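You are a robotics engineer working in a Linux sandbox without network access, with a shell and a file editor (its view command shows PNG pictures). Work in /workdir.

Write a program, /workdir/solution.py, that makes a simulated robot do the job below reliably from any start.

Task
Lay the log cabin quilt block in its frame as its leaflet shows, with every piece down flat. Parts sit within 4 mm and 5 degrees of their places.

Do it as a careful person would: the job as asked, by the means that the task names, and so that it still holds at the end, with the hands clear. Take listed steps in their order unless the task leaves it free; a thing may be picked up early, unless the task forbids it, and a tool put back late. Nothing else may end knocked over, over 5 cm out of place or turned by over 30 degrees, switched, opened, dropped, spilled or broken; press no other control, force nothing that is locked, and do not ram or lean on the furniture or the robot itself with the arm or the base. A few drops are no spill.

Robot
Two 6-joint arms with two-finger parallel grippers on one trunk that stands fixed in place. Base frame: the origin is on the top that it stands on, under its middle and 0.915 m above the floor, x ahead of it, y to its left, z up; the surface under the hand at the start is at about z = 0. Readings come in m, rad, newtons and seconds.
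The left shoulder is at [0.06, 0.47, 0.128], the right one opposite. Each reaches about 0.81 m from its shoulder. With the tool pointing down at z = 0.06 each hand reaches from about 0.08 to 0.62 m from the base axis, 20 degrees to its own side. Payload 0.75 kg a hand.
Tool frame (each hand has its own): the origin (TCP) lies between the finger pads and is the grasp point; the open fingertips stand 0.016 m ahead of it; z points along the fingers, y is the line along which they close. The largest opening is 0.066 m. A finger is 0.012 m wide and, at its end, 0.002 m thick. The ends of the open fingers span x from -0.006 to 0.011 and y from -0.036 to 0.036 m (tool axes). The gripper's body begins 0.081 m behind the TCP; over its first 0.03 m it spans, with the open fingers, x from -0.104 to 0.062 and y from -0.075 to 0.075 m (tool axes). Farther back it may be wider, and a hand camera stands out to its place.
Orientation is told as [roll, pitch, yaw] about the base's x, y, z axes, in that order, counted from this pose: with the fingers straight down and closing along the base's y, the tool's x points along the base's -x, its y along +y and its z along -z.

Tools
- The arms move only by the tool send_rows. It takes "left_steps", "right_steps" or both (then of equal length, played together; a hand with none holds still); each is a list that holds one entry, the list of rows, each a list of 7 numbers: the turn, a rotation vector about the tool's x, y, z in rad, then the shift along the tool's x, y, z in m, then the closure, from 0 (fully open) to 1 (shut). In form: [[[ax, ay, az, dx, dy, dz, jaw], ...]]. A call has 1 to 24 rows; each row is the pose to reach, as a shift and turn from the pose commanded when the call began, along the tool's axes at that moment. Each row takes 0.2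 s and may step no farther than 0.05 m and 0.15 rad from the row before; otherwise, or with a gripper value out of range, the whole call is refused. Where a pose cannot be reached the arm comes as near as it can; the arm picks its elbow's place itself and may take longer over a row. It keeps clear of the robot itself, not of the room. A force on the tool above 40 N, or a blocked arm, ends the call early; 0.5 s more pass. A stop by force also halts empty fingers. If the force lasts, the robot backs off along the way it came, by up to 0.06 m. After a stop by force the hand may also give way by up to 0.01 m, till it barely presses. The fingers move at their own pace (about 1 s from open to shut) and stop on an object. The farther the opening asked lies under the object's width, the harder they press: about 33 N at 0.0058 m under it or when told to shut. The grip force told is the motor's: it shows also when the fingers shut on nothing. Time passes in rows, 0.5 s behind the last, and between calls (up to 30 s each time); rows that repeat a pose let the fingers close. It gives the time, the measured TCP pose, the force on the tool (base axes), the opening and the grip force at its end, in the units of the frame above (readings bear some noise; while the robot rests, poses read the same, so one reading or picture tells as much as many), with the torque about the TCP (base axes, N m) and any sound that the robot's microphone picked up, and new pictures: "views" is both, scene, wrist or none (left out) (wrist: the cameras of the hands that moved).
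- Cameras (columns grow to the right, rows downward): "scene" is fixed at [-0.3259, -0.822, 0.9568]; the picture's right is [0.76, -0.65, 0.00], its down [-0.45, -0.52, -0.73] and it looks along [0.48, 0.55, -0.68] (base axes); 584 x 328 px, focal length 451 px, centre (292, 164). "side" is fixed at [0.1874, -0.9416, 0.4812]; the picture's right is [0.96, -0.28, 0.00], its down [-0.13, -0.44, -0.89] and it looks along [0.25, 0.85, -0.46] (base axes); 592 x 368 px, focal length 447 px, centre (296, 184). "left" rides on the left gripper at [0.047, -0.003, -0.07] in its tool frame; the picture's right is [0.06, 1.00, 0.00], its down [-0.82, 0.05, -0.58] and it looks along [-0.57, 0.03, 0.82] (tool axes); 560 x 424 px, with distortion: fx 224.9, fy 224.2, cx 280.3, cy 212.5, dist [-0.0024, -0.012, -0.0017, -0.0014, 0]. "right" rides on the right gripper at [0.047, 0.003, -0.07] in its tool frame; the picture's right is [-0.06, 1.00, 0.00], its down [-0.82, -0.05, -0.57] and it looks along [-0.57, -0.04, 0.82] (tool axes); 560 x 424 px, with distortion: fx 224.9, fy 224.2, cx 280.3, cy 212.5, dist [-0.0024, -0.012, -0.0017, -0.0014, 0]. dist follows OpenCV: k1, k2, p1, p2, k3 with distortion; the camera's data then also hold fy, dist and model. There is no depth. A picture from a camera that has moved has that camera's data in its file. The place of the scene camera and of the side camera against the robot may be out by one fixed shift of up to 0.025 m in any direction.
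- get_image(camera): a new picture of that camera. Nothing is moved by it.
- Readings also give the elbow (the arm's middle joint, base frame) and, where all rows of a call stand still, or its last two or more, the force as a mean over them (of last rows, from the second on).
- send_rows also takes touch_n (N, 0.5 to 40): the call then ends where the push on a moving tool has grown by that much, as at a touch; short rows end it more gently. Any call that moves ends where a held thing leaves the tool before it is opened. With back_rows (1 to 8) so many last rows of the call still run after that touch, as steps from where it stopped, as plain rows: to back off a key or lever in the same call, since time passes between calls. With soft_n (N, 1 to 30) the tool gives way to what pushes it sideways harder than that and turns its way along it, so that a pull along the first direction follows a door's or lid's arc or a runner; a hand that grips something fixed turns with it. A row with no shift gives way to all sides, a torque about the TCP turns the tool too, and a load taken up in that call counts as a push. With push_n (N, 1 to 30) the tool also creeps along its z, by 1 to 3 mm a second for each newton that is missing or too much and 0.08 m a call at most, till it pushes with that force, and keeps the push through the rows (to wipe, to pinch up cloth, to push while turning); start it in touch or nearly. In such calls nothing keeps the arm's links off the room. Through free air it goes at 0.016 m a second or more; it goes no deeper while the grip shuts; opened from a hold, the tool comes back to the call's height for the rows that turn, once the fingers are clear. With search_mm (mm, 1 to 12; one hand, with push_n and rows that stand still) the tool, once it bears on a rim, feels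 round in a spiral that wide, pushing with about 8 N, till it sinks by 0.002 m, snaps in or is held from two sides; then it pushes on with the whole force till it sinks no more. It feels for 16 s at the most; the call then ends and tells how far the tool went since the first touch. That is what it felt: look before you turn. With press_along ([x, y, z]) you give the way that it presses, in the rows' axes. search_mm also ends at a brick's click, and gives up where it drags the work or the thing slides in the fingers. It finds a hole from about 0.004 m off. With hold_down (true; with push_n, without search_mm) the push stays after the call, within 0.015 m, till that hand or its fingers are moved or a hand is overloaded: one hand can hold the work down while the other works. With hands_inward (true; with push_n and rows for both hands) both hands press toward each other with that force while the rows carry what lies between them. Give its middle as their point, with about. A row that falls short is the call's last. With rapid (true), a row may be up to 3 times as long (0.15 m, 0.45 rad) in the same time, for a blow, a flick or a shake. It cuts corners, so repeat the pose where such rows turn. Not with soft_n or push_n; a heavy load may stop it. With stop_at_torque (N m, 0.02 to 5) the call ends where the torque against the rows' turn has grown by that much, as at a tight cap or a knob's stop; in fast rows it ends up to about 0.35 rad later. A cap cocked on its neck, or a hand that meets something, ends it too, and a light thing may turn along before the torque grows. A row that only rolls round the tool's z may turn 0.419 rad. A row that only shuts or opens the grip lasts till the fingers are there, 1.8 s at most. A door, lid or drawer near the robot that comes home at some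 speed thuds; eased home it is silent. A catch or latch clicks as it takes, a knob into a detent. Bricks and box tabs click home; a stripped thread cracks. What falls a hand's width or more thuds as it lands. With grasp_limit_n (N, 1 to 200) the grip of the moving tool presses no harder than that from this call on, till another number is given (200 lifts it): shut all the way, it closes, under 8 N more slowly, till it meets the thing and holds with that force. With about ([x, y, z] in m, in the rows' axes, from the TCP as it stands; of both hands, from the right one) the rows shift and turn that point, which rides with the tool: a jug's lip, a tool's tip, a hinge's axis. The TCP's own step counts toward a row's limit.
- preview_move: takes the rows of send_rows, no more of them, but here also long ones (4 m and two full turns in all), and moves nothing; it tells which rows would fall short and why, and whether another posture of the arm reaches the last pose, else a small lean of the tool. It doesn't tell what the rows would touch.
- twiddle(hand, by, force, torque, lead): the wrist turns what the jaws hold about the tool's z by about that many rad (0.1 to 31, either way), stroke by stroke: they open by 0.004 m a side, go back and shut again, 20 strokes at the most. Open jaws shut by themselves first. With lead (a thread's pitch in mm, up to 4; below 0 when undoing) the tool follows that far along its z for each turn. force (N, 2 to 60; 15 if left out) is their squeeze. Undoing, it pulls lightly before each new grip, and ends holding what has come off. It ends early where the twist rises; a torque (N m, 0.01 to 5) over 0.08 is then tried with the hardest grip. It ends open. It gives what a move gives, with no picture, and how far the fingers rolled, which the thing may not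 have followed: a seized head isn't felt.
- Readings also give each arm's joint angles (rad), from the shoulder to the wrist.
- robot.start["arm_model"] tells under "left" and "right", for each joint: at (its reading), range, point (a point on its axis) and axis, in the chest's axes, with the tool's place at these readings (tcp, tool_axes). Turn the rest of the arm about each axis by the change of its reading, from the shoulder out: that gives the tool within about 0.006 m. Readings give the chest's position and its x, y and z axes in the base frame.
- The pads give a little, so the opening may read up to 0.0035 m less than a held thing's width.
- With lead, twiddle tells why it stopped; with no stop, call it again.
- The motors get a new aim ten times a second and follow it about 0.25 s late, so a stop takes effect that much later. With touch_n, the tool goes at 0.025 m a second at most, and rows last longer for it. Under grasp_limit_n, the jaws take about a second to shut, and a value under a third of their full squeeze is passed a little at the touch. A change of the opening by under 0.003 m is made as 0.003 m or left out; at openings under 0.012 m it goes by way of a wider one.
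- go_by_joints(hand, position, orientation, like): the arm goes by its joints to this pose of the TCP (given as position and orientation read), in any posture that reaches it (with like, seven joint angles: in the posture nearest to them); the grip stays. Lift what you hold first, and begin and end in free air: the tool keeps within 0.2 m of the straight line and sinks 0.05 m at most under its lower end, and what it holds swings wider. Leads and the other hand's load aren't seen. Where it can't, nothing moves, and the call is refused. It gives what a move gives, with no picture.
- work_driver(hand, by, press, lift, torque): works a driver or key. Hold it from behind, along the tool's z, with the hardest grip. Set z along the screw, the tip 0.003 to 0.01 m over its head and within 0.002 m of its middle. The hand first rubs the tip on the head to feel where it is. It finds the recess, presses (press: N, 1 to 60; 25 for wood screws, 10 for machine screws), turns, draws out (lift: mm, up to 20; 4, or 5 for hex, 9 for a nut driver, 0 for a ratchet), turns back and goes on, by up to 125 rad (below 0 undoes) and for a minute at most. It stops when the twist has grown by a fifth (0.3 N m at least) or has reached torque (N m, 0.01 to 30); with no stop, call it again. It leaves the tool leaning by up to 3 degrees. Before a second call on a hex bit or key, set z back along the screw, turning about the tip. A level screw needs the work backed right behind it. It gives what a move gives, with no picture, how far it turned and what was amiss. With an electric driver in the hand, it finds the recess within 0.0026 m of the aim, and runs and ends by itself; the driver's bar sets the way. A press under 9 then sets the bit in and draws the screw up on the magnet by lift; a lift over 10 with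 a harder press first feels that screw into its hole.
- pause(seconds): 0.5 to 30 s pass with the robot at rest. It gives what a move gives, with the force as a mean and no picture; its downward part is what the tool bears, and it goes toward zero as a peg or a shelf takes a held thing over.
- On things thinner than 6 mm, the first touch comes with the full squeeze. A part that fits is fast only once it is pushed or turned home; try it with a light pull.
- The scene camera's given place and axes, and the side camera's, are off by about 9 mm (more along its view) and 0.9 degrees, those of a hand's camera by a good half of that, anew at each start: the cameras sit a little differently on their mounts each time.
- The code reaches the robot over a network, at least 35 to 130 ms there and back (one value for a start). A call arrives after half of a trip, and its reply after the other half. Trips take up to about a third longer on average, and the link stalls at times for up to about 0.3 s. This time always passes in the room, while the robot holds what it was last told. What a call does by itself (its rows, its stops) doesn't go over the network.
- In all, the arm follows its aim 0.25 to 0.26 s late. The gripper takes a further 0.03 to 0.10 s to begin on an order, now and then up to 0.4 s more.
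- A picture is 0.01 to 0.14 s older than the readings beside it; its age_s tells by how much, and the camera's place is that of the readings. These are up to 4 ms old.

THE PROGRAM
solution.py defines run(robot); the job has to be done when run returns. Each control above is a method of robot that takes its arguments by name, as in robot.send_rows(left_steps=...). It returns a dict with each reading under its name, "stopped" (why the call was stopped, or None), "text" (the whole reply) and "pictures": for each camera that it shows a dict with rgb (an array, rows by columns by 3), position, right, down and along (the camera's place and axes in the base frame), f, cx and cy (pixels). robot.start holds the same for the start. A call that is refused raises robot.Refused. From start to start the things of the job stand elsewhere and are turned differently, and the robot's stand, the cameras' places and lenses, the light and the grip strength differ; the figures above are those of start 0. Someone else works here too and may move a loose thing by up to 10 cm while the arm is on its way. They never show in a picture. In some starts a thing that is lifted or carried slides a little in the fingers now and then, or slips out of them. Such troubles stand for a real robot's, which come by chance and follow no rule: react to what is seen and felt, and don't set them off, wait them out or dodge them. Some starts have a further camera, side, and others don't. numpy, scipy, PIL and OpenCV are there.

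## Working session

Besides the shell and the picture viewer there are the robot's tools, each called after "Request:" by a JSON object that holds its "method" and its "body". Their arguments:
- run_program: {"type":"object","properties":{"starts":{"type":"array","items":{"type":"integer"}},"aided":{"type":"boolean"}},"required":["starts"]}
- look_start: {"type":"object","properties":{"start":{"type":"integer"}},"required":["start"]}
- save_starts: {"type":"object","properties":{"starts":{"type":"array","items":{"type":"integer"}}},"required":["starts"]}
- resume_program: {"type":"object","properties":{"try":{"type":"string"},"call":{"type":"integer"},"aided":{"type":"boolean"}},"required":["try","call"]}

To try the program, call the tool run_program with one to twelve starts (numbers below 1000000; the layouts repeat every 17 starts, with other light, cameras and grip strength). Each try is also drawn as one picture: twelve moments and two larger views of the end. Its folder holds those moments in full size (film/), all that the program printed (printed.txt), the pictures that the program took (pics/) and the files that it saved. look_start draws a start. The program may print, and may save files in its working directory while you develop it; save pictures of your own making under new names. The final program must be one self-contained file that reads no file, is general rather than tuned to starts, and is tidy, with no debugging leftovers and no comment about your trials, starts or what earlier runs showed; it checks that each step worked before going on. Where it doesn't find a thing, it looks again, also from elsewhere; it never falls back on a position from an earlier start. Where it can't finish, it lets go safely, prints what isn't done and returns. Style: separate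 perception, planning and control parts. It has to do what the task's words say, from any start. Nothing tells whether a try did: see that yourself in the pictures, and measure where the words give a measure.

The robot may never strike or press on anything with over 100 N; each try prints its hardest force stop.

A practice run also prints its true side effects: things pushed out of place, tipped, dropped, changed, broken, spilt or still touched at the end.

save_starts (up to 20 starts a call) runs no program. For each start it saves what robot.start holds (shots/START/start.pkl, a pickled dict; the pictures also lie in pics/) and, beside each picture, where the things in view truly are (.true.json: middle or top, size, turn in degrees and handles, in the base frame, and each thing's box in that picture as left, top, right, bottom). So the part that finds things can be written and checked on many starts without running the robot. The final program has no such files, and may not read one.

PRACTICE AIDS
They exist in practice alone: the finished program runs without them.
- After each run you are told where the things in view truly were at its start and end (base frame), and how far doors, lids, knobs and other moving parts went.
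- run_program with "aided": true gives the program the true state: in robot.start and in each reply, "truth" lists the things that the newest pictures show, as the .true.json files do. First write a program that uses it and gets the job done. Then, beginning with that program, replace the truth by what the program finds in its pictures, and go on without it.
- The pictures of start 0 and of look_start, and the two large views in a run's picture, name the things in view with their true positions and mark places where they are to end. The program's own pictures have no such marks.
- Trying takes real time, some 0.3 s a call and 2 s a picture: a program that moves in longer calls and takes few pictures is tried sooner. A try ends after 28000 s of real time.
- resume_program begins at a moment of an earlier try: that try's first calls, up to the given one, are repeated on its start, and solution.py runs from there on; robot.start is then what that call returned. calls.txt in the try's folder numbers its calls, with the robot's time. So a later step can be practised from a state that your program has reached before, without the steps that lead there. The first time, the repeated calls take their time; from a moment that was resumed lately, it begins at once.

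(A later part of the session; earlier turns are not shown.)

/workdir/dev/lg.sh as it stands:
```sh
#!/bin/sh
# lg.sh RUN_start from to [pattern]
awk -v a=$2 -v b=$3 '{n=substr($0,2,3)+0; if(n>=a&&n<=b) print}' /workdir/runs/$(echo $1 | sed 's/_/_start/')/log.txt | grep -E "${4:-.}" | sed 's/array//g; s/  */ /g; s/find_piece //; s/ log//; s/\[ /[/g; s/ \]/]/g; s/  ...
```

```bash
cd /workdir; cat src/2_perception.py | head -300
```

```text
# ======================================================================================
# Perception
# ======================================================================================

# Per material its shades, lit, shaded or overexposed: hue and its tolerance in degrees, then the
# ranges of saturation and of brightness, where the table's white has brightness 1.
SHADES = {
    'blue': [(222, 12, 0.25, 1.0, 0.12, 2.0)],
    'purple': [(266, 14, 0.20, 1.0, 0.12, 2.0), (290, 28, 0.25, 1.0, 0.08, 0.45)],
    'green': [(125, 22, 0.18, 1.0, 0.12, 2.0)],
    'red': [(358, 7, 0.42, 1.0, 0.15, 2.0), (357, 7, 0.33, 1.0, 0.90, 2.0)],
    'yellow': [(55, 8, 0.22, 1.0, 0.70, 2.0), (43, 7, 0.50, 1.0, 0.30, 2.0), (60, 8, 0.10, 1.0, 1.0, 2.0)],
    'pink': [(322, 27, 0.05, 0.35, 0.85, 2.0), (346, 16, 0.20, 0.48, 0.30, 1.0)],
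    'cream': [(0, 360, 0.0, 0.05, 1.02, 2.0), (52, 30, 0.025, 0.12, 0.85, 2.0), (46, 16, 0.08, 0.32, 0.50, 0.92)],
    'rim': [(0, 24, 0.06, 0.42, 0.15, 0.78)],
    'wood': [(40, 12, 0.12, 0.55, 0.65, 2.0)],
}
MATERIALS = list(SHADES)
PALE = ('pink', 'cream')    # these lose their hue where the picture is overexposed

# The outline of the finger on the tool's +y side as its camera sees it, y counted from the pad:
# along the inner back edge to the tip, then up the outer front edge and out along its carriage.
FINGERTIP = 16 * MM
FINGER_OUTLINE = np.array([(-21.6, 4.7, -30), (-4.75, 0, 16), (4.75, 0, 16), (4.75, 3.1, 16),
                           (10.4, 15.1, -12), (13.0, 20.5, -24), (14.5, 70, -24)]) * MM

PROFILE_STEP = 0.5          # pixels between the samples across an edge


def table_white(rgb):
    """The colour of the table: the median of the bright pixels that have hardly any hue but the camera's cast."""
    pixels = rgb[::3, ::3].reshape(-1, 3).astype(np.float32)
    pixels, white = pixels[pixels.max(1) < 253], np.ones(3)
    for saturation in (0.35, 0.14, 0.1):
        balanced = pixels / white
        pale = np.ptp(balanced, axis=1) < saturation * balanced.max(1)
        pale &= balanced[:, 2] > 0.8 * np.percentile(balanced[pale, 2], 90)
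        white = np.median(pixels[pale], axis=0)
    return white


def finger_outlines(opening):
    outline = FINGER_OUTLINE + (0, opening / 2, 0)
    return outline, outline * (1, -1, 1)


class Picture:
    """A hand camera's picture, freed of lens distortion, with the pose that it was taken from."""

    def __init__(self, data, white, calibration, angles, mount):
        self.calibration, self.angles, self.mount = calibration, angles, mount
        self.place()
        self.focal = np.array([data['f'], data.get('fy', data['f'])])
        self.centre = np.array([data['cx'], data['cy']])
        lens = np.array([[self.focal[0], 0, self.centre[0]], [0, self.focal[1], self.centre[1]], [0, 0, 1]])
        self.extent = np.array(data['rgb'].shape[1::-1])
        maps = cv2.initUndistortRectifyMap(lens, np.asarray(data.get('dist', np.zeros(5)), float), None, lens,
                                           tuple(map(int, self.extent)), cv2.CV_32FC1)
        self.rgb = cv2.remap(data['rgb'].astype(np.float32), *maps, cv2.INTER_CUBIC,
                             borderMode=cv2.BORDER_REPLICATE)
        self.clear = np.zeros(self.rgb.shape[:2], np.float32)       # 1 where the room can be seen
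        self.clear[3:-3, 3:-3] = 1
        smooth = np.maximum(cv2.GaussianBlur(self.rgb, (0, 0), 0.8), 1)
        exposure = np.clip(table_white(data['rgb']).mean() / white.mean(), 0.85, 1.15)
        balanced = smooth / white
        balanced += ramp(smooth, 248, 253) * (balanced.max(2, keepdims=True) - balanced)    # a full channel leads
        self._hsv = cv2.cvtColor(np.float32(balanced / exposure), cv2.COLOR_RGB2HSV)
        self._glare = ramp(smooth.max(2), 248, 253) * ramp(smooth.min(2), 215, 230)
        self.tinted = ramp(self._hsv[..., 1], 0.1, 0.16)            # neither table nor tray is
        self.lightness = np.clip(self._hsv[..., 2], 0.7, 1.15) - 1  # beyond the table's
        self._likeness = {}

    def place(self):
        """Brings the poses up to date with the arm's calibration."""
        self.tool = self.calibration.tool(self.angles)
        self.camera = self.tool @ self.mount

    def _hide(self, corners, margin):
        polygon = np.int32(corners.round())
        cv2.fillPoly(self.clear, [polygon], 0)
        cv2.polylines(self.clear, [polygon], True, 0, 2 * margin + 1)

    def hide_fingers(self, opening):
        for outline in finger_outlines(opening):
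            corners = self.pixels(apply(inv(self.mount), outline))
            back = corners[1] + 1000 * unit(corners[0] - corners[1])
            out = corners[-2] + 1000 * unit(corners[-1] - corners[-2])
            self._hide(np.vstack([back, corners[1:-1], out]), 4)

    def hide_piece(self, piece):
        self._hide(self.outline(piece), 3)

    def outline(self, piece):
        return cv2.convexHull(np.float32(self.project(apply(piece.pose, piece.points())).clip(-9999, 9999)))

    def pixels(self, in_camera):
        return in_camera[..., :2] / np.maximum(in_camera[..., 2:], 1e-3) * self.focal + self.centre

    def project(self, points):
        return self.pixels(apply(inv(self.camera), points))

    def rays(self, pixels):
        flat = (pixels - self.centre) / self.focal
        return np.concatenate([flat, np.ones_like(flat[..., :1])], -1) @ self.camera[:3, :3].T

    def likeness(self, material):
        """Per pixel, from 0 to 1, how well its colour suits the material."""
        if material not in self._likeness:
            hue, saturation, value = cv2.split(self._hsv)
            shades = [ramp(abs(wrap(hue - middle, 360)), 1.5 * tolerance, 0.8 * tolerance)
                      * ramp(saturation, 0.7 * pale - 1e-3, 1.2 * pale) * ramp(saturation, 1.25 * strong, 0.9 * strong)
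                      * ramp(value, dark - 0.07, dark + 0.05) * ramp(value, bright + 0.08, bright - 0.04)
                      for middle, tolerance, pale, strong, dark, bright in SHADES[material]]
            self._likeness[material] = np.float32(np.max(shades + [0.8 * self._glare * (material in PALE)], axis=0))
        return self._likeness[material]


def sample(image, pixels):
    """Values of the image at an array of pixels; 0 outside it."""
    if not pixels.size:
        return np.zeros(pixels.shape[:-1] + image.shape[2:], np.float32)
    grid = np.clip(pixels, -9, 9999).astype(np.float32).reshape(len(pixels), -1, 2)
    return cv2.remap(image, grid, None, cv2.INTER_LINEAR).reshape(pixels.shape[:-1] + image.shape[2:])


def face_label(body_index, material, axis, sign):
    return (body_index * len(MATERIALS) + MATERIALS.index(material)) * 6 + 2 * axis + (sign > 0)


def faces_seen(picture, bodies, pixels):
    """The label of the modelled face that each pixel shows, -1 for none."""
    rays = picture.rays(pixels).reshape(-1, 3)
    labels, nearest = np.full(len(rays), -1), np.full(len(rays), np.inf)
    for index, body in enumerate(bodies):
        origin = apply(inv(body.pose), picture.camera[:3, 3])
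        slope = 1 / ((rays @ body.pose[:3, :3]).T + 1e-12)
        for box in body.boxes:
            middle, reach = (box.centre - origin)[:, None] * slope, box.half[:, None] * abs(slope)
            entries = middle - reach
            enter = entries.max(0)
            hit = np.flatnonzero((enter < (middle + reach).min(0)) & (enter > 0) & (enter < nearest))
            axis = entries[:, hit].argmax(0)
            labels[hit] = face_label(index, box.material, axis, -slope[axis, hit])
            nearest[hit] = enter[hit]
    return labels.reshape(pixels.shape[:-1])


def box_edges(box):
    """Per edge its middle, its half as a vector, and its two faces as (axis, sign), the top first."""
    for along, first, second in ((0, 2, 1), (1, 2, 0), (2, 0, 1)):
        for one in (1, -1):
            for other in (1, -1):
                middle = np.zeros(3)
                middle[[first, second]] = one * box.half[first], other * box.half[second]
                yield box.centre + middle, np.eye(3)[along] * box.half[along], ((first, one), (second, other))


class Edges:
    """Points on the model edges that the picture should show, and the search across them."""

    SPACING = 3 * MM

    def __init__(self, picture, bodies, measured):
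        self.picture, self.bodies = picture, bodies
        rows = []
        for index, body in enumerate(bodies):
            if body in measured:
                rows += self._facing_edges(index, body, len(rows))
        table = np.vstack(rows) if rows else np.zeros((0, 15))
        in_camera = apply(inv(picture.camera), table[:, :3])
        table = table[(in_camera[:, 2] > 0.02) & (sample(picture.clear, picture.pixels(in_camera)) > 0.99)]
        pixel = picture.project(table[:, :3])
        along = picture.project(table[:, :3] + table[:, 3:6]) - pixel
        normal = unit(along[:, ::-1] * (1, -1))
        inward = picture.project(table[:, :3] + table[:, 6:9]) - pixel
        normal *= np.where((normal * inward).sum(1) > 0, -1, 1)[:, None]
        around = faces_seen(picture, bodies, pixel[:, None] + normal[:, None] * np.c_[[-3, -0.6, 0.6, 3]])
        looks = np.where(around < 0, -1, around % (6 * len(MATERIALS)))     # faces that look alike show no edge
        materials = np.where(around < 0, -1, looks // 6)
        rounded = (materials[:, 1:3] == MATERIALS.index('rim')).all(1)      # nor do the faces of the rim
        seen = (around[:, 1] == table[:, 9]) & (looks[:, 1] != looks[:, 2]) & ~rounded
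        table, around = table[seen], around[seen]
        self.point, self.pixel, self.normal = table[:, :3], pixel[seen], normal[seen]
        self.owner, self.edge, self.of_top, self.end, self.crease = table[:, 10:15].astype(int).T
        self.length = np.minimum(norm(along[seen], axis=1), 8)
        self.edge_length = np.bincount(self.edge, self.length)[self.edge]
        self.alone = (around[:, 0] == around[:, 1]) & (around[:, 2] == around[:, 3])
        self.inside, self.outside = materials[seen, 1], materials[seen, 3]
        self.merges = (self.inside == self.outside) & (around[:, 3] // (6 * len(MATERIALS)) != self.owner)

    def _facing_edges(self, index, body, number):
        eye, rotation, rows = apply(inv(body.pose), self.picture.camera[:3, 3]), body.pose[:3, :3], []
        for box in body.boxes:
            for middle, half, faces in box_edges(box):
                facing = [face for face in faces if (eye - middle)[face[0]] * face[1] > 0]
                in_shadow = box.material == 'wood' and faces[0] == (2, -1)
                if not facing or in_shadow or norm(half) < 4 * MM:
                    continue
                face = facing[0]
                other = faces[1] if face == faces[0] else faces[0]
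                count = max(3, int(2 * norm(half) / self.SPACING))
                points = middle + np.outer((np.arange(count) + 1) * 2 / (count + 1) - 1, half)
                facts = np.r_[rotation @ half * 2 / (count + 1), -other[1] * MM * rotation[:, other[0]],
                              face_label(index, box.material, *face), index, number + len(rows),
                              faces[0] == (2, 1), faces[1][1] * (faces[1][0] == 0), len(facing) == 2]
                rows.append(np.c_[apply(body.pose, points), np.tile(facts, (count, 1))])
        return rows

    def _across(self, image, reach):
        steps = np.arange(-reach, reach + 0.01, PROFILE_STEP)
        line = self.pixel[:, None] + self.normal[:, None] * steps[:, None]
        along = self.normal[:, None, ::-1] * (1, -1)
        return np.mean([sample(image, line + along * offset) for offset in (-1.5, 0, 1.5)], axis=0)

    def _slopes(self, reach):
        """The change of colour over two pixels at each step across the edges."""
        colours = self._across(self.picture.rgb, reach + 1)
        clear = self._across(self.picture.clear, reach + 1) > 0.99
        return (colours[:, 4:] - colours[:, :-4]) * (clear[:, 4:] & clear[:, :-4])[..., None]

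    def evidence(self, reach):
        """How well each step across each edge suits that edge, by contrast and by colour."""
        slopes = self._slopes(reach)
        strength = norm(slopes, axis=2)
        score = 0.5 * strength / (strength + 20)
        darkening = -slopes.mean(2)
        score += 0.4 * (self.crease & self.of_top)[:, None] * darkening / (abs(darkening) + 15)
        boundary = self.inside != self.outside
        for material in np.unique(np.r_[self.inside, self.outside]):
            if material >= 0:
                likeness = self._across(self.picture.likeness(MATERIALS[material]), reach + 2)
                fall = likeness[:, :-8] - likeness[:, 8:]
                sense = 0.6 * (self.inside == material) - 0.3 * (self.outside == material)
                score += (boundary * sense)[:, None] * fall
        clear = self._across(self.picture.clear, reach) > 0.99
        return np.where(clear, score, 0.15)

    def offsets(self, reach):
        """Where, in pixels, the picture's edge lies across each point, and how strong it is."""
        strength = norm(self._slopes(reach + 1), axis=2)
        steps = np.arange(-reach, reach + 0.01, PROFILE_STEP)
        inner = strength[:, 2:-2]
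        peaks = (inner >= strength[:, 1:-3]) & (inner >= strength[:, 3:-1])
        best = (peaks * inner / (1 + (steps / reach) ** 2)).argmax(1)
        rows = np.arange(len(best))
        before, peak, after = (strength[rows, best + 2 + step] for step in (-2, 0, 2))
        fraction = np.clip((after - before) / (2 * np.maximum(2 * peak - before - after, 1e-3)), -0.5, 0.5)
        return steps[best] + fraction, peak * peaks[rows, best]

    def jacobian(self, measured):
        """Pixels across each edge per shift and turn of the tool, then of each measured body."""
        camera = self.picture.camera
        seen = apply(inv(camera), self.point)
        scaled = self.normal * self.picture.focal / seen[:, 2:]
        push = np.c_[scaled, -(scaled * seen[:, :2]).sum(1) / seen[:, 2]] @ camera[:3, :3].T

        def about(placement):
            return np.c_[push, np.cross(self.point - placement[:3, 3], push)]

        return np.hstack([-about(self.picture.tool)] +
                         [about(body.pose) * (self.owner == self.bodies.index(body))[:, None] for body in measured])


def best_step(evidence, weights, jacobian, offset):
    """The step, in spreads, that brings the most evidence onto the edges: a cross-entropy search.
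    offset is how many spreads the pose already lies from the expected one."""
    random = np.random.default_rng(0)
    middle = evidence.shape[1] // 2
    rows = np.arange(len(evidence)) * evidence.shape[1]
    mean, covariance = np.zeros(len(offset)), np.eye(len(offset)) * 1.5
    best = mean
    for blur in (5, 4, 3, 2, 1.5, 1):
        smooth = gaussian_filter1d(evidence, blur, axis=1)
        smooth[:, [0, -1]] = 0
        steps = random.multivariate_normal(mean, covariance + 1e-6 * np.eye(len(mean)), 1200)
        steps[0], steps[1] = 0, best
        columns = np.clip(steps @ jacobian.T / PROFILE_STEP + middle + 0.5, 0, 2 * middle).astype(int)
        merit = 80 * smooth.ravel()[columns + rows] @ weights / weights.sum() - 0.5 * ((steps + offset) ** 2).sum(1)
        elite = steps[np.argsort(-merit)[:50]]
        best, mean, covariance = elite[0], elite.mean(0), 1.5 * np.atleast_2d(np.cov(elite.T))
    return best


class Support(namedtuple('Support', 'length edges ends colour')):
    @property
    def merit(self):
        return self.edges + 0.3 * self.colour + 0.1 * sum(self.ends)

    def confirms(self, ends, share):
        """The picture shows a piece there, with at least so many ends and that share of its edges."""
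        return (self.length > 60 and self.edges > share and self.colour > share - 0.15
                and sum(end > 0.35 for end in self.ends) >= ends and min(self.ends, default=1) > 0.12)


class Belief:
    """The covariance of the errors of some things' estimates, as a Kalman filter keeps it."""

    def __init__(self, things):
```

```bash
cd /workdir; sed -n 301,560p src/2_perception.py; cat dev/k9.py; cat dev/k10.py; cat dev/lib.py
```

```text
        ends = np.cumsum([thing.UNKNOWNS for thing in things])
        self.slots = {thing: slice(end - thing.UNKNOWNS, end) for thing, end in zip(things, ends)}
        self.covariance = np.zeros((ends[-1], ends[-1]))

    def fade(self, thing, kept):
        """Keeps only this share of each of the thing's errors."""
        shares = np.ones(len(self.covariance))
        shares[self.slots[thing]] = kept
        self.covariance *= np.outer(shares, shares)

    def loosen(self, effects):
        """Adds independent errors; effects tells per thing how each of them moves its unknowns."""
        root = np.zeros((len(self.covariance), next(iter(effects.values())).shape[1]))
        for thing, effect in effects.items():
            root[self.slots[thing]] = effect
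        self.covariance += root @ root.T

    def unsettle(self, body, own, riders=()):
        """The body may have moved by a spread in its own axes, and the riders along with it."""
        motions = np.kron(np.eye(2), body.pose[:3, :3]) * own
        self.loosen({each: carried(motions, body.pose, each.pose) for each in (body, *riders)})

    def put(self, body, placement, own, witness=None):
        """Starts the body anew at a pose.  If a picture or an arm is the witness of that pose, the
        body shares the errors of its calibration, except where the spread is zero."""
        body.pose = placement
        self.fade(body, 0)
        if witness:
            shared = carried(witness.calibration.jacobian(witness.angles), witness.tool, placement)
            transfer = np.eye(len(self.covariance))
            transfer[self.slots[body], self.slots[witness.calibration]] = shared * np.c_[own > 0]
            self.covariance = transfer @ self.covariance @ transfer.T
        self.unsettle(body, own)
        return self


class Fit:
    """Changes the estimates, as far as the belief allows, until the edges of the measured bodies
    lie on the picture's.  Its own unknowns are independent and counted in standard deviations."""

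    FAINTEST_EDGE = 9

    def __init__(self, belief, picture, bodies, measured):
        self.belief, self.picture, self.bodies, self.measured = belief, picture, list(bodies), measured
        effect = np.zeros((1 + len(measured), 6, len(belief.covariance)))
        if picture.calibration in belief.slots:
            effect[0, :, belief.slots[picture.calibration]] = picture.calibration.jacobian(picture.angles)
        for rows, body in zip(effect[1:], measured):
            rows[:, belief.slots[body]] = np.eye(6)
        effect = np.vstack(effect)
        variances, axes = np.linalg.eigh(effect @ belief.covariance @ effect.T)
        deviations, axes = np.sqrt(variances[variances > 1e-12]), axes[:, variances > 1e-12]
        self.root, self.gain = axes * deviations, belief.covariance @ effect.T @ axes / deviations
        self.first = {thing: thing.estimate for thing in belief.slots if thing.estimate is not None}
        self.moved, self.information = np.zeros(len(deviations)), np.eye(len(deviations))

    def _move(self, step):
        self.moved = self.moved + step
        changes = self.gain @ self.moved
        for thing, estimate in self.first.items():
            thing.adjust(estimate, changes[self.belief.slots[thing]])
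        self.picture.place()

    def conclude(self, confirmed):
        """Adds what the picture told to the belief if it is confirmed, and else takes it all back."""
        if confirmed:
            self.belief.covariance -= self.gain @ (np.eye(len(self.moved)) - inv(self.information)) @ self.gain.T
        else:
            self._move(-self.moved)
        return confirmed

    def search(self, *bodies):
        """Coarse alignment of bodies that move as one, as far across the picture as they may be off."""
        for share, farthest in ((1, 35), (0.4, 12)):
            edges = Edges(self.picture, self.bodies, bodies)
            if len(edges.point) < 8:
                break
            some = slice(None, None, 1 + len(edges.point) // 400)
            jacobian = edges.jacobian(self.measured)[some] @ self.root
            reach = int(min(farthest, share * (4 * np.percentile(norm(jacobian, axis=1), 90) + 3)))
            if reach > 4:
                weights = (edges.length / np.sqrt(edges.edge_length + 10))[some]
                ways = np.linalg.svd(jacobian * np.sqrt(weights)[:, None], full_matrices=False)[2][:6]
                self._move(best_step(edges.evidence(reach)[some], weights, jacobian @ ways.T, ways @ self.moved) @ ways)
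        return self

    def refine(self):
        """Fine alignment of all together, by robust least squares."""
        for reach in (3, 2, 1.5):
            edges = Edges(self.picture, self.bodies, self.measured)
            if not len(edges.point):
                break
            offsets, strength = edges.offsets(reach)
            jacobian = edges.jacobian(self.measured)
            shared = 0.12 ** 2 + (0.12 * MM * norm(jacobian[:, :3], axis=1)) ** 2     # by a whole edge
            trust = edges.length / (5 * 0.4 ** 2 + edges.edge_length * shared)
            trust *= ramp(strength, self.FAINTEST_EDGE - 3, 25) * np.where(edges.alone, 1, 0.1)
            jacobian, step = jacobian @ self.root, np.zeros(len(self.moved))
            for scale in np.array([1, 0.6, 0.4, 0.3]) * reach:
                weights = trust / (1 + ((offsets - jacobian @ step) / scale) ** 2) ** 2
                self.information = jacobian.T @ (jacobian * weights[:, None]) + np.eye(len(step))
                step = np.linalg.solve(self.information, jacobian.T @ (weights * offsets) - self.moved)
            self._move(step)
        return self

    def support(self, *bodies):
        """How far the picture bears the bodies out: the length of their edges in view, the share
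        of it that is found, that share at each end in view, and the share of the right colour."""
        edges = Edges(self.picture, self.bodies, bodies)
        if len(edges.point) < 8:
            return Support(0, 0, [], 0)
        offsets, strength = edges.offsets(2)
        scale = self.picture.focal[0] / apply(inv(self.picture.camera), edges.point)[:, 2]
        tolerance = np.where(edges.alone, np.clip(0.6 * MM * scale, 1, 2), 2.5)
        found = (abs(offsets) < tolerance) & (strength > self.FAINTEST_EDGE)
        weights = edges.length * np.where(edges.alone, 1, 0.3)
        across = edges.normal[:, None] * np.c_[[2.5, 4, 5.5]]
        inside, outside = edges.pixel[:, None] - across, edges.pixel[:, None] + across
        colour = np.zeros(len(found))
        for material in np.unique(edges.inside):
            mine = edges.inside == material
            colour[mine] = sample(self.picture.likeness(MATERIALS[material]), inside[mine]).max(1)
        ends = {}
        for edge in np.unique(edges.edge[edges.end != 0]):
            mine = edges.edge == edge
            if mine.sum() >= 4:
                within, beyond = (np.median(sample(self.picture.rgb, side[mine]), axis=(0, 1))
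                                  for side in (inside, outside))
                shown = max(found[mine].mean() * ramp(norm(within - beyond), 8, 18), 0.7 * edges.merges[mine].mean())
                end = edges.end[mine][0]
                ends[end] = max(ends.get(end, 0), colour[mine].mean() * max(shown, 0.25))
        return Support(edges.length.sum(), np.average(found, weights=weights), list(ends.values()),
                       np.average(colour, weights=weights))


class Print:
    """The dots on a piece's top, as one picture shows them.  In later pictures they tell how the
    piece lies, also where its ends merge with what is behind them."""

    STEP = 0.6 * MM
    MARGIN = 1.5 * MM
    BLUR = 2.5                              # pixels by which the surroundings shine into the top
    FARTHEST_SLIDE = np.array([40, 12])     # steps along and across
    FAIR_MATCH, GOOD_MATCH = 0.55, 0.8

    def __init__(self, picture, piece):
        self.size, self.period = piece.size, piece.period
        self.freedom = piece.freedom(4, 2, 3, 6)
        self.freedom[3] = 1 * DEG
        self.points, self.strip = self._grid(0), self._grid(self.FARTHEST_SLIDE)
        self.shade, self.known = self._top(picture, piece.pose)

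    def _grid(self, beyond):
        rows, columns = (self.size[:2] / 2 - self.MARGIN) // self.STEP + beyond
        x, y = np.mgrid[-rows:rows + 1, -columns:columns + 1] * self.STEP
        return np.dstack([x, y, np.full(x.shape, self.size[2] / 2)])

    @staticmethod
    def _flattened(picture, placement, points):
        """The green, in which all prints show, at points of the top's plane, and which of them are in view."""
        pixels = picture.project(apply(placement, points))
        shade = np.log(np.maximum(sample(picture.rgb, pixels)[..., 1], 0) + 20)
        return shade, np.float32(sample(picture.clear, pixels) > 0.99)

    def _top(self, picture, placement):
        """The same for the top itself, without its blurred border."""
        shade, clear = self._flattened(picture, placement, self.points)
        scales = norm(np.gradient(picture.project(apply(placement, self.points)), self.STEP, axis=(0, 1)), axis=3)
        border = (self.size[:2] / 2 - abs(self.points[..., :2])) * scales.transpose(1, 2, 0)
        return shade, clear * (border.min(2) > self.BLUR)

    @staticmethod
    def _dots(shade, known, blur):
        """The shade without its grain and without the slow changes of the light."""
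        fine, coarse = (cv2.GaussianBlur(shade * known, (0, 0), width)
                        / (cv2.GaussianBlur(known, (0, 0), width) + 1e-6) for width in (blur, 1.5 + blur))
        return (fine - coarse) * known

    def _slide(self, picture, placement):
        """The best match of the print, and its pose, among poses that differ by a slide."""
        shade, clear = self._flattened(picture, placement, self.strip)
        seen, dots = self._dots(shade, clear, 1.5), self._dots(self.shade, self.known, 1.5)
        seen, dots = (np.tanh(image / (2 * dots.std() + 1e-6)) for image in (seen, dots))
        overlap, energy = (cv2.matchTemplate(*pair, cv2.TM_CCORR) for pair in ((seen, dots), (seen ** 2, self.known)))
        matches = overlap / np.sqrt(np.maximum(energy, 0) * (dots ** 2).sum() + 1e-6)
        steps = np.unravel_index(matches.argmax(), matches.shape) - self.FARTHEST_SLIDE
        return matches.max(), placement @ shift(*steps * self.STEP)

    def _settle(self, picture, guess):
        """The match and the pose after least squares on the shades."""
        own, moved = self.freedom, np.zeros(6)
        for blur in (3, 3, 2, 2, 1.2, 1.2, 1.2):
            placement = guess @ twist(moved * own)
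            shade, clear = self._top(picture, placement)
            both = clear * self.known
            inner = cv2.erode(both, np.ones((3, 3))) > 0
            if inner.sum() < 0.4 * self.known.sum() + 1:
                return 0, guess
            seen, dots = (self._dots(image, both, blur) for image in (shade, self.shade))
            slope, points = np.dstack(np.gradient(seen, self.STEP))[inner], self.points[inner]
            seen, dots, rays = seen[inner], dots[inner], points - apply(inv(placement), picture.camera[:3, 3])
            push = np.c_[slope, -(slope * rays[:, :2]).sum(1) / rays[:, 2]]
            jacobian = np.c_[push, np.cross(points, push)] * own
            misses = dots * seen.std() / (dots.std() + 1e-9) - seen
            weights = 1 / (8 * np.pi * blur ** 2 * (misses.var() + 0.25 * misses ** 2) + 1e-12)
            moved += np.linalg.solve(jacobian.T @ (jacobian * weights[:, None]) + np.eye(6),
                                     jacobian.T @ (weights * misses) - moved)
        return seen @ dots / (norm(seen) * norm(dots) + 1e-9), guess @ twist(moved * own)

    def locate(self, picture, guess):
        """The pose, at the guess or slid and tipped from it, at which the print shows; else None."""
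        match, placement = self._settle(picture, guess)
        if match < self.GOOD_MATCH:
            tries = [self._slide(picture, guess @ shift(z=up * MM) @ spin(y=pitch * DEG, z=yaw * DEG))
                     for up in (-6, -3, 0, 3) for pitch in range(-24, 25, 3) for yaw in (-2, 0, 2)]
            other = self._settle(picture, max(tries, key=itemgetter(0))[1])
            if other[0] > match + 0.05:
                match, placement = other
        return placement if match >= self.FAIR_MATCH else None


def calibrate_mount(pictures, nominal):
    """The camera's true pose in the tool frame, from the outline of the fingers in pictures that
    are given as (picture, opening).  Returns it with the share of the outline that was found."""
    limits = spread(5, 5, 0.5, 0.5)
    views = []
    for picture, opening in pictures:
        points, tangents = [], []
        for outline, sense in zip(finger_outlines(opening), (1, -1)):
            for corner, count in ((0, 24), (1, 6), (3, 24)):
                side = outline[corner + 1] - outline[corner]
                points.append(outline[corner] + np.outer((np.arange(count) + 1) / (count + 1), side))
                tangents.append(np.tile(unit(side) * sense * MM, (count, 1)))
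        views.append((picture, picture.rgb.max(2), np.vstack(points), np.vstack(tangents)))

    def outline_in(picture, points, tangents, steps):
        mounts = nominal[:3, :3] @ Rotation.from_rotvec(steps[:, 3:] * limits[3:]).as_matrix()
        eyes = nominal[:3, 3] + steps[:, :3] * limits[:3]
        pixel, ahead = (picture.pixels((place - eyes[:, None]) @ mounts) for place in (points, points + tangents))
        return pixel, unit((ahead - pixel)[..., ::-1] * (1, -1))

    def contrast(steps, blur):
        shares = []
        for picture, brightness, points, tangents in views:
            smooth = cv2.GaussianBlur(brightness, (0, 0), blur)
            pixel, normal = outline_in(picture, points, tangents, steps)
            inside, outside = (sample(smooth, pixel + normal * sense * max(blur, 0.8)) for sense in (-1, 1))
            shares.append((outside - inside) / (abs(outside - inside) + 60))
        return np.hstack(shares)

    random = np.random.default_rng(0)
    mean, covariance = np.zeros(6), np.eye(6) * 1.5
    for blur in (8, 6, 4, 3, 2, 1.5, 1, 0.7, 0.5, 0.5, 0.5, 0.5):
        steps = random.multivariate_normal(mean, covariance, 1000)
        elite = steps[np.argsort(0.5 * (steps ** 2).sum(1) - 300 * contrast(steps, blur).mean(1))[:60]]
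        mean, covariance = elite.mean(0), 2 * np.cov(elite.T)
    mount = pose(nominal[:3, 3] + mean[:3] * limits[:3], nominal[:3, :3] @ turn(mean[3:] * limits[3:]))
    return mount, (contrast(mean[None], 0.5) > 0.2).mean()
exec(open('/workdir/dev/k2.py').read().split('ims=[]')[0])
ims=[]
for a in sys.argv[1:]:
    run,c,name=a.split(':');run=run.replace('_','_start')
    job,h,pic=restore(run,int(c)); rb,ss=snaps(run)
    side=h.arm.side
    first=[i for i,(n,r) in enumerate(rb.replies) if n=='get_image' and side in r['pictures']][:2]
    old=h.camera.white; h.camera.white=np.median([table_white(rb.reply(i)['pictures'][side]['rgb']) for i in first],axis=0)
    pic=h.camera.picture({**h.arm.reply,'pictures':rb.reply(int(c)-1)['pictures']})
    p=job.scene.pieces[int(name)];FITS.clear();t=time.time();p.tumbles=0;p.pose=None
    f=job.scene.find_on_tray(pic,p,2);print(a,old,h.camera.white,f,len(FITS),'%.1fs'%(time.time()-t),f and (rp(p.pose),p.posture))
    for r,q in sorted(FITS,key=lambda x:-x[0].merit)[:2]: print('    %.2f e%.2f c%.2f L%.0f'%(r.merit,r.edges,r.colour,r.length),np.array(r.ends),rp(q))
    ims.append(draw(pic,job.scene.bodies(),[p] if f else None,z=1.1,text=a))
sheet(ims,'/workdir/v/o.jpg',3)
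exec(open('/workdir/dev/k2.py').read().split('ims=[]')[0])
import re
names=[e.name.replace(' log','') for e in PATTERN]
for run in sys.argv[1:]:
    run=run.replace('_','_start'); lines=open(f'/workdir/runs/{run}/log.txt').read().split('\n'); rb,ss=snaps(run)
    calls=sorted(c for c,a in ss if a); n=0; margins=[]
    for l in lines:
        m=re.match(r'\[\s*(\d+) .*\] PICK (\w+) (long.*)',l)
        if not m: continue
        i=names.index(m[3].replace(' log','').strip()); c=next((c for c in calls if c>int(m[1])),None)
        if c is None: continue
        job,h,pic=restore(run,c,True); sc=job.scene; p=sc.pieces[i]; twin=sc.pieces[i^1]
        if p.pose is None or sc.held: continue
        g=p.pose; p.pose=None; twin.pose=None; n+=1
        r=sc.find_on_tray(pic,twin,2,g)
        if not r or norm(difference(twin.pose,g)[:2])>.025: continue
        twin.pose=None; p.tumbles=1
        m1=sc.find_on_tray(pic,p,1,g) or sc.find_anyhow(pic,p,1,.8,g)
        print(run,c,p.name,'twin %.2f own %.2f'%(r,m1),m1 and sc._mistaken(pic,p,m1),flush=True)
    print(run,n,flush=True)
import sys,pickle,glob,json,time
for _f in sorted(glob.glob('/workdir/src/[0-9]_*.py')): exec(compile(open(_f).read(),_f,'exec'))
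np.set_printoptions(suppress=True,linewidth=200,precision=3)
def read_cam(p): return pose(p['position'],Rotation.from_matrix(np.c_[p['right'],p['down'],p['along']]).as_matrix())
def draw(pic,bodies,measured=None,z=2,text=''):
    im=np.clip(pic.rgb[...,::-1]*(.6+.4*pic.clear[...,None]),0,255).astype(np.uint8)
    im=cv2.resize(im,None,fx=z,fy=z,interpolation=cv2.INTER_CUBIC)
    e=Edges(pic,bodies,measured or bodies)
    if len(e.point):
        o,s=e.offsets(2)
        for p,a,b,al in zip(e.pixel,o,s,e.alone):
            c=((0,255,0) if al else (255,255,0)) if abs(a)<(1 if al else 2) and b>9 else (0,0,255)
            cv2.circle(im,tuple(np.int32((p+.5)*z*16-8).tolist()),int(z*10),c,-1,cv2.LINE_AA,4)
    im=np.ascontiguousarray(im[::-1,::-1]);cv2.putText(im,text,(5,18),0,.5,(0,255,255),1,cv2.LINE_AA)
    return im
def sheet(ims,path,cols=3):
    ims=list(ims)
    while len(ims)%cols: ims.append(ims[0]*0)
    cv2.imwrite(path,np.vstack([np.hstack(ims[i:i+cols]) for i in range(0,len(ims),cols)]))
U=np.array([MM]*3+[DEG]*3)
import os
class Replay:
    class Refused(Exception): pass
    def __init__(s,run):
        d=f'/workdir/runs/{run}'; s.start,s.replies=pickle.load(open(d+'/replies.pkl','rb')); s.n=0
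        pngs=[f for f in sorted(glob.glob(d+'/pics/*.png'),key=lambda f:int(os.path.basename(f).split('_')[0])) if not os.path.basename(f).startswith('000_')]
        s.png=dict(zip([i for i,(n,_) in enumerate(s.replies) if n=='get_image'],pngs))
    def reply(s,i):
        n,r=s.replies[i]
        if n=='get_image': r={**r,'pictures':{c:{**p,'rgb':cv2.imread(s.png[i])[...,::-1].copy()} for c,p in r['pictures'].items()}}
        return r
    def __getattr__(s,name):
        def f(**k):
            if s.n>=len(s.replies) or s.replies[s.n][0]!=name: raise KeyboardInterrupt(f'diverged at {s.n}')
            s.n+=1; return s.reply(s.n-1)
        return f
_cache={}
def snaps(run):
    if run not in _cache: _cache[run]=Replay(run),pickle.load(open(f'/workdir/runs/{run}/snaps.pkl','rb'))
    return _cache[run]
def restore(run,call,after=False):
    """job, hand, picture as they were when the picture of this call came in (after: when the next move began)"""
    rb,ss=snaps(run); s=ss[call,after]; job=Job(rb); sc=job.scene
    for h,(est,mount,white,reply) in zip(job.hands,s['hands']):
        h.arm.calibration.estimate=est.copy(); h.camera.mount=mount; h.camera.white=white; h.arm.reply=rb.start if reply<0 else rb.replies[reply][1]
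    for b,(p,on,laid) in zip([sc.frame]+sc.pieces,s['bodies']):
        b.pose=p
        if b is not sc.frame: b.on_frame,b.laid=on,laid
    sc.belief.covariance=s['cov'].copy(); hand=job.hands[s['hand']]
    if s['held'] is not None: sc.held=sc.pieces[s['held']]; job.holder=job.hands[s['holder']]; job.grip=s['grip']
    pic=hand.camera.picture({**hand.arm.reply,'pictures':rb.reply(call-1)['pictures']})
    return job,hand,pic
```

```bash
cd /workdir; export OMP_NUM_THREADS=1; cat dev/k2.py; python3 dev/k9.py 039_316:19:11 039_316:19:10 039_300:19:10 039_300:19:11; W=150 dev/lg.sh 039_300 0 30
```

```text
exec(open('/workdir/dev/lib.py').read())
FITS=[]
_o=Fit.support
def sup(s,*b):
    r=_o(s,*b);FITS.append((r,b[0].pose));return r
Fit.support=sup
def rp(p):
    e=Rotation.from_matrix(p[:3,:3]).as_euler('xyz')/DEG;return np.r_[p[:3,3]/MM,e]
ims=[]
for a in sys.argv[1:]:
    run,c,name=a.split(':');run=run.replace('_','_start')
    job,h,pic=restore(run,int(c));p=job.scene.pieces[int(name)];FITS.clear();t=time.time();p.elusive=True;p.tumbles=1
    if job.scene.held is p: job.scene.held=None
    f=job.scene.find_anyhow(pic,p,0,.6);print(a,f,len(FITS),'%.1fs'%(time.time()-t),f and (rp(p.pose),p.posture))
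    for r,q in sorted(FITS,key=lambda x:-x[0].merit)[:5]: print('    %.2f e%.2f c%.2f L%.0f'%(r.merit,r.edges,r.colour,r.length),np.array(r.ends),rp(q))
    ims.append(draw(pic,job.scene.bodies(),[p] if f else None,z=1.1,text=a))
sheet(ims,'/workdir/v/o.jpg',3)
039_316:19:11 [238.5 228.5 229. ] [238.5 228.5 229. ] 0 3 0.5s 0
    1.23 e0.73 c1.00 L176 [1. 1.] [162.87  279.772  22.845   0.      0.     -9.085]
    0.76 e0.35 c0.88 L119 [0.548 0.909] [398.09  136.79   20.51    0.      0.     -6.134]
039_316:19:10 [238.5 228.5 229. ] [238.5 228.5 229. ] 0 3 0.5s 0
    0.89 e0.59 c0.67 L240 [0. 1.] [175.37  277.4    24.857   0.      0.     -9.077]
    0.80 e0.45 c0.94 L203 [0.66] [319.897 599.911  23.185   0.      0.     -0.663]
039_300:19:10 [212. 209. 206.] [212. 209. 206.] 1.244874617915205 3 0.5s (array([143.471, 255.863,  17.294,   0.   ,   0.   ,  -9.579]), (0, 1, 2))
    1.24 e0.87 c0.79 L258 [1.    0.419] [143.471 255.863  17.294   0.      0.     -9.579]
    1.10 e0.81 c0.64 L249 [0.017 1.   ] [169.011 247.846  39.088   0.      0.     -9.83 ]
039_300:19:11 [212. 209. 206.] [212. 209. 206.] 1.4900736649915087 3 0.5s (array([155.405, 253.189,  21.145,   0.   ,   0.   ,  -9.824]), (0, 1, 2))
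    1.49 e0.99 c1.00 L175 [1. 1.] [155.405 253.189  21.145   0.      0.     -9.824]
    0.83 e0.48 c0.98 L156 [0.25 0.25] [328.309 544.257  22.186   0.      0.     -3.887]
[2 2] SURVEY right
[3 5] move l [200. 220. 300.] 0 miss [-0.5 -0.9 -0.5 -0. -0.1 -0.1] calls 1 op 66.0
[4 9] move r [190. -50. 250.] 0 miss [-0.3 -0.9 0.6 -0.1 0.1 -0.1] calls 1 op 25.0
[7 10] mount right True [1. 6.1 5.3 0.3 0.4 -0.2]
[8 13] move r [190. -50. 250.] 0 miss [-0.6 0.9 0.2 0.1 0.1 0.2] calls 1 op 65.8
[9 13] follow frame True L1334 e0.98 c1.00 ends[1.0, 1.0] rel [3.3 6.3 1.6 -0.7 1.2 -2.] chi 1.4 at [221.8 -73.4 0.] -3.5
[9 13] find_frame True ['L1334 e0.98 c1.00 ends[1.0, 1.0]'] (([221.8, -73.4]), np.float64(-3.5))
[10 17] move r [240. -370. 300.] 0 miss [0.1 -0.6 0.2 0.1 -0. 0.1] calls 1 op 65.8
[11 17] find_on_tray e2 long purple 1.4841578367212924 (([392.6, -462.1, 15.4]), ([0., 0., 22.1]), 0)
[11 17] find_on_tray e2 short purple 1.387717617284436 (([234.4, -330.2, 16.]), ([0., 0., 22.3]), 0)
[11 17] find_on_tray e2 long yellow 1.4974042163657337 (([354.9, -346.2, 18.7]), ([0., 0., 22.]), 0)
[11 17] find_on_tray e2 short yellow 1.4994986065311275 (([267.6, -447., 17.3]), ([0., 0., 22.3]), 0)
[11 17] find_on_tray e2 short green 1.351744107137886 (([405.5, -390.9, 20.9]), ([0., 0., 22.]), 0)
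[11 17] find_on_tray e2 red hearth square 1.480068884499553 (([268.7, -512.7, 23.]), ([0., 0., 22.1]), 0)
[11 17] SURVEY left
[12 27] move l [190. 50. 250.] 0 miss [-0.7 0.9 -0.4 0.2 0.1 0.1] calls 1 op 25.4
[15 29] mount left True [1.8 -6.7 3.3 -0.2 0.2 0.3]
[16 31] move l [190. 50. 250.] 0 miss [-0.3 -0.3 0.2 -0.2 -0. 0.1] calls 1 op 65.5
[17 31] follow frame True L984 e0.99 c0.99 ends[1.0, 1.0] rel [-15.7 -9.2 -0.8 1.5 -2.8 1.2] chi 2.6 at [215. -77.5 0.] -7.5
[17 31] find_frame True ['L984 e0.99 c0.99 ends[1.0, 1.0]'] (([215., -77.5]), np.float64(-7.5))
[18 34] move l [200. 220. 300.] 0 miss [-0.7 -0.4 1.5 0.2 -0.1 0.2] calls 1 op 65.5
[19 34] find_on_tray e2 long blue 1.464235202522904 (([256.3, 296.5, 11.8]), ([0., 0., -9.8]), 0)
[19 34] find_on_tray e2 short blue 1.4267275595337696 (([213.8, 120.6, 11.7]), ([0., 0., -9.9]), 0)
[19 34] find_on_tray e2 long pink 1.4999486745284416 (([245.5, 176.3, 12.4]), ([0., 0., -10.]), 0)
[19 34] find_on_tray e2 short pink 1.4993537088142146 (([286.1, 230.2, 12.3]), ([0., 0., -9.9]), 0)
[19 34] find_on_tray e2 long cream 1.244874617915205 (([143.5, 255.9, 17.3]), ([0., 0., -9.6]), 0)
[19 34] PICK left long blue
[20 41] move l [182.7 309.2 88.] -10 miss [-0.3 -0.8 1.4 -0.1 0. 0.] calls 1 op 40.3
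[21 41] follow long blue True L524 e0.95 c1.00 ends[0.62, 1.0] rel [6.2 1.5 -1.5 -0. 0.1 -0.] chi 1.3 at [249.4 297.4 13.3] -8.4
[22 44] move l [249.4 297.4 46.8] -8 miss [-0.5 1.3 -0.2 0.1 0.2 -0.2] calls 1 op 40.3
[23 44] print long blue top [0.95] [0.3 4. -0.3 0. -0.2 -0.1]
[23 44] REACH_DOWN left long blue
[24 46] move l [250.1 301.4 40.4] -8 miss [0.8 -0.8 0.9 -0.2 0. -0.1] calls 1 op 40.3
[25 48] move l [250.1 301.4 27.4] -8 miss [0.3 0.2 0.4 0.1 -0.1 0.4] calls 1 op 40.3
[27 53] move l [250.3 301.3 84.8] -9 miss [-0.3 0.9 -0.8 0.4 0.3 0.1] calls 1 op 23.5
[27 53] INSERT left long blue
[28 56] move l [162.8 13.9 88.4] -6 miss [0.4 1.8 -0.9 0.3 0.1 -0.2] calls 1 op 23.5
[29 56] held [0.63, 0.97] [0.1 0. 3.1 0.4 -0.1 0.1] SLID 5.5
[29 56] follow frame True L769 e0.96 c0.96 ends[0.97, 0.97] rel [-3.2 1.8 -2. 0. -0.1 -0.2] chi 2.7 at [220.7 -79. 0.] -4.6
[30 61] move l [224.8 5.3 59.9] -5 miss [-1.3 -0.2 1.1 0.3 0.2 0.2] calls 1 op 23.5
```

```bash
cd /workdir; cat src/1_base.py | sed -n 1,200p
```

```text
"""Lay the log cabin quilt block in its frame.

The file has five parts: geometry, models (of the block and of the arms), perception, control and
planning.  Lengths are in metres, angles in radians, poses are 4 x 4 matrices in the base frame.
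"""
from collections import namedtuple
from functools import partial
from itertools import product
from operator import itemgetter

import cv2
import numpy as np
from numpy.linalg import inv, norm
from scipy.ndimage import gaussian_filter1d
from scipy.spatial.transform import Rotation

MM = 1e-3
DEG = np.pi / 180


# ======================================================================================
# Geometry
# ======================================================================================

def pose(position=(0, 0, 0), rotation=None):
    result = np.eye(4)
    result[:3, 3] = position
    if rotation is not None:
        result[:3, :3] = rotation
    return result


def turn(vector):
    return Rotation.from_rotvec(vector).as_matrix()


def turn_of(rotation):
    return Rotation.from_matrix(rotation[:3, :3]).as_rotvec()


def shift(x=0.0, y=0.0, z=0.0):
    return pose((x, y, z))


def spin(x=0.0, y=0.0, z=0.0):
    return pose(rotation=turn((x, y, z)))


def twist(step):
    return pose(step[:3], turn(step[3:]))


def level(position, yaw):
    return pose(position, turn((0, 0, yaw)))


def yaw_of(placement):
    return np.arctan2(placement[1, 0], placement[0, 0])


def tilt_of(placement):
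    return np.arccos(np.clip(placement[2, 2], -1, 1))


def apply(placement, points):
    return np.asarray(points) @ placement[:3, :3].T + placement[:3, 3]


def difference(goal, now):
    """Shift and turn, in base axes, that lead from one pose to the other."""
    return np.r_[goal[:3, 3] - now[:3, 3], turn_of(goal[:3, :3] @ now[:3, :3].T)]


def displaced(placement, step):
    """The pose shifted, and turned about its own origin, in base axes."""
    return pose(placement[:3, 3] + step[:3], turn(step[3:]) @ placement[:3, :3])


def carried(motions, origin, other):
    """What small shifts and turns (the columns) about one pose's origin are for another pose."""
    return np.r_[motions[:3] + np.cross(motions[3:].T, other[:3, 3] - origin[:3, 3]).T, motions[3:]]


def spread(across, up, tilt, yaw, along=None):
    """Six standard deviations of a pose, from millimetres and degrees."""
    return np.array([(across if along is None else along) * MM, across * MM, up * MM,
                     tilt * DEG, tilt * DEG, yaw * DEG])


def wrap(angle, period=2 * np.pi):
    return (angle + period / 2) % period - period / 2


def unit(vectors):
    return vectors / np.maximum(norm(vectors, axis=-1, keepdims=True), 1e-12)


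def ramp(value, zero, one):
    return np.clip((value - zero) / (one - zero), 0, 1)


FINGERS_DOWN = pose(rotation=np.diag([-1.0, 1.0, -1.0]))


def read_tool(reply, side):
    rotation = Rotation.from_euler('xyz', reply[side + '_orientation']).as_matrix()
    return pose(reply[side + '_position'], rotation) @ FINGERS_DOWN


# ======================================================================================
# Models
# ======================================================================================

class Mishap(Exception):
    """A step did not go as planned; it can be tried again."""


class OutOfReach(Mishap):
    """The arm does not get to a pose."""


CELL = 25 * MM              # the pattern's grid
SEAM = 0.5 * MM             # a piece is this much smaller than its cells
FLOOR = 16 * MM             # height of the frame's floor
RIM_TOP = 23 * MM
RIM_SHOULDER = 21.5 * MM    # where the outline of the rounded rim shows
OPENING = 100.5 * MM        # half the width inside the rim
OUTSIDE = 118.25 * MM       # half the width of the frame
TRAY_FLOOR, TRAY_LIP = 5 * MM, 14 * MM
WORK_DEPTH = (0.08, 0.47)   # nearer stands the robot; what stands farther ahead is no part of the job
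WORK_WIDTH = 0.63           # nor is what stands farther to either side

# The leaflet's view from above, in the order of its steps.  x and y are ranges of cells,
# x away from the robot and y to its left.
Entry = namedtuple('Entry', 'name colour x y height')
PATTERN = (
    Entry('long blue log', 'blue', (-4, 4), (3, 4), 15 * MM),
    Entry('short blue log', 'blue', (-4, -3), (-4, 3), 15 * MM),
    Entry('long pink log', 'pink', (-3, 4), (-4, -3), 15 * MM),
    Entry('short pink log', 'pink', (3, 4), (-3, 3), 15 * MM),
    Entry('long purple log', 'purple', (-3, 3), (2, 3), 23 * MM),
    Entry('short purple log', 'purple', (-3, -2), (-3, 2), 23 * MM),
    Entry('long yellow log', 'yellow', (-2, 3), (-3, -2), 23 * MM),
    Entry('short yellow log', 'yellow', (2, 3), (-2, 2), 23 * MM),
    Entry('long green log', 'green', (-2, 2), (1, 2), 31 * MM),
    Entry('short green log', 'green', (-2, -1), (-2, 1), 31 * MM),
    Entry('long cream log', 'cream', (-1, 2), (-2, -1), 31 * MM),
    Entry('short cream log', 'cream', (1, 2), (-1, 1), 31 * MM),
    Entry('red hearth square', 'red', (-1, 1), (-1, 1), 39 * MM),
)

# The ways in which a piece can rest: which of its length, width and height run along its x, y and z.
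FLAT, ON_SIDE, ON_END = (0, 1, 2), (0, 2, 1), (2, 1, 0)

Box = namedtuple('Box', 'centre half material')


class Body:
    """A rigid thing, made of boxes.  Its pose is None while it is not known."""

    UNKNOWNS = 6
    pose = None

    @property
    def estimate(self):
        return self.pose

    def adjust(self, estimate, step):
        self.pose = displaced(estimate, step)


class Frame(Body):
    """A wooden slab with four rim bars.  Its origin is on the table, under its middle."""

    name = 'frame'
    on_frame = True

    def __init__(self):
        self.boxes = [Box(np.array([0, 0, FLOOR / 2]), np.array([OUTSIDE, OUTSIDE, FLOOR / 2]), 'wood')]
        width = 8.75 * MM
        middle = OUTSIDE - width
        for quarter in range(4):
            rotation = turn((0, 0, quarter * np.pi / 2))
            self.boxes.append(Box(rotation @ (middle, width, (FLOOR + RIM_SHOULDER) / 2),
                                  abs(rotation @ (width, middle, (RIM_SHOULDER - FLOOR) / 2)), 'rim'))


class Piece(Body):
    """A log or the hearth.  Its origin is its middle, x runs along it and z is up as it lies."""

    def __init__(self, entry):
        self.name, self.colour = entry.name, entry.colour
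        cells = np.array([np.ptp(entry.x), np.ptp(entry.y)])
        self.shape = np.array([cells.max() * CELL - SEAM, cells.min() * CELL - SEAM, entry.height])
        self.place = level((np.mean(entry.x) * CELL, np.mean(entry.y) * CELL, FLOOR + entry.height / 2),
                           0.0 if cells[0] >= cells[1] else np.pi / 2)
        self.posture = FLAT
        self.on_frame = False       # it rests on the frame and moves with it
        self.laid = False
        self.footing = None         # the place on its tray where it lay at first
```

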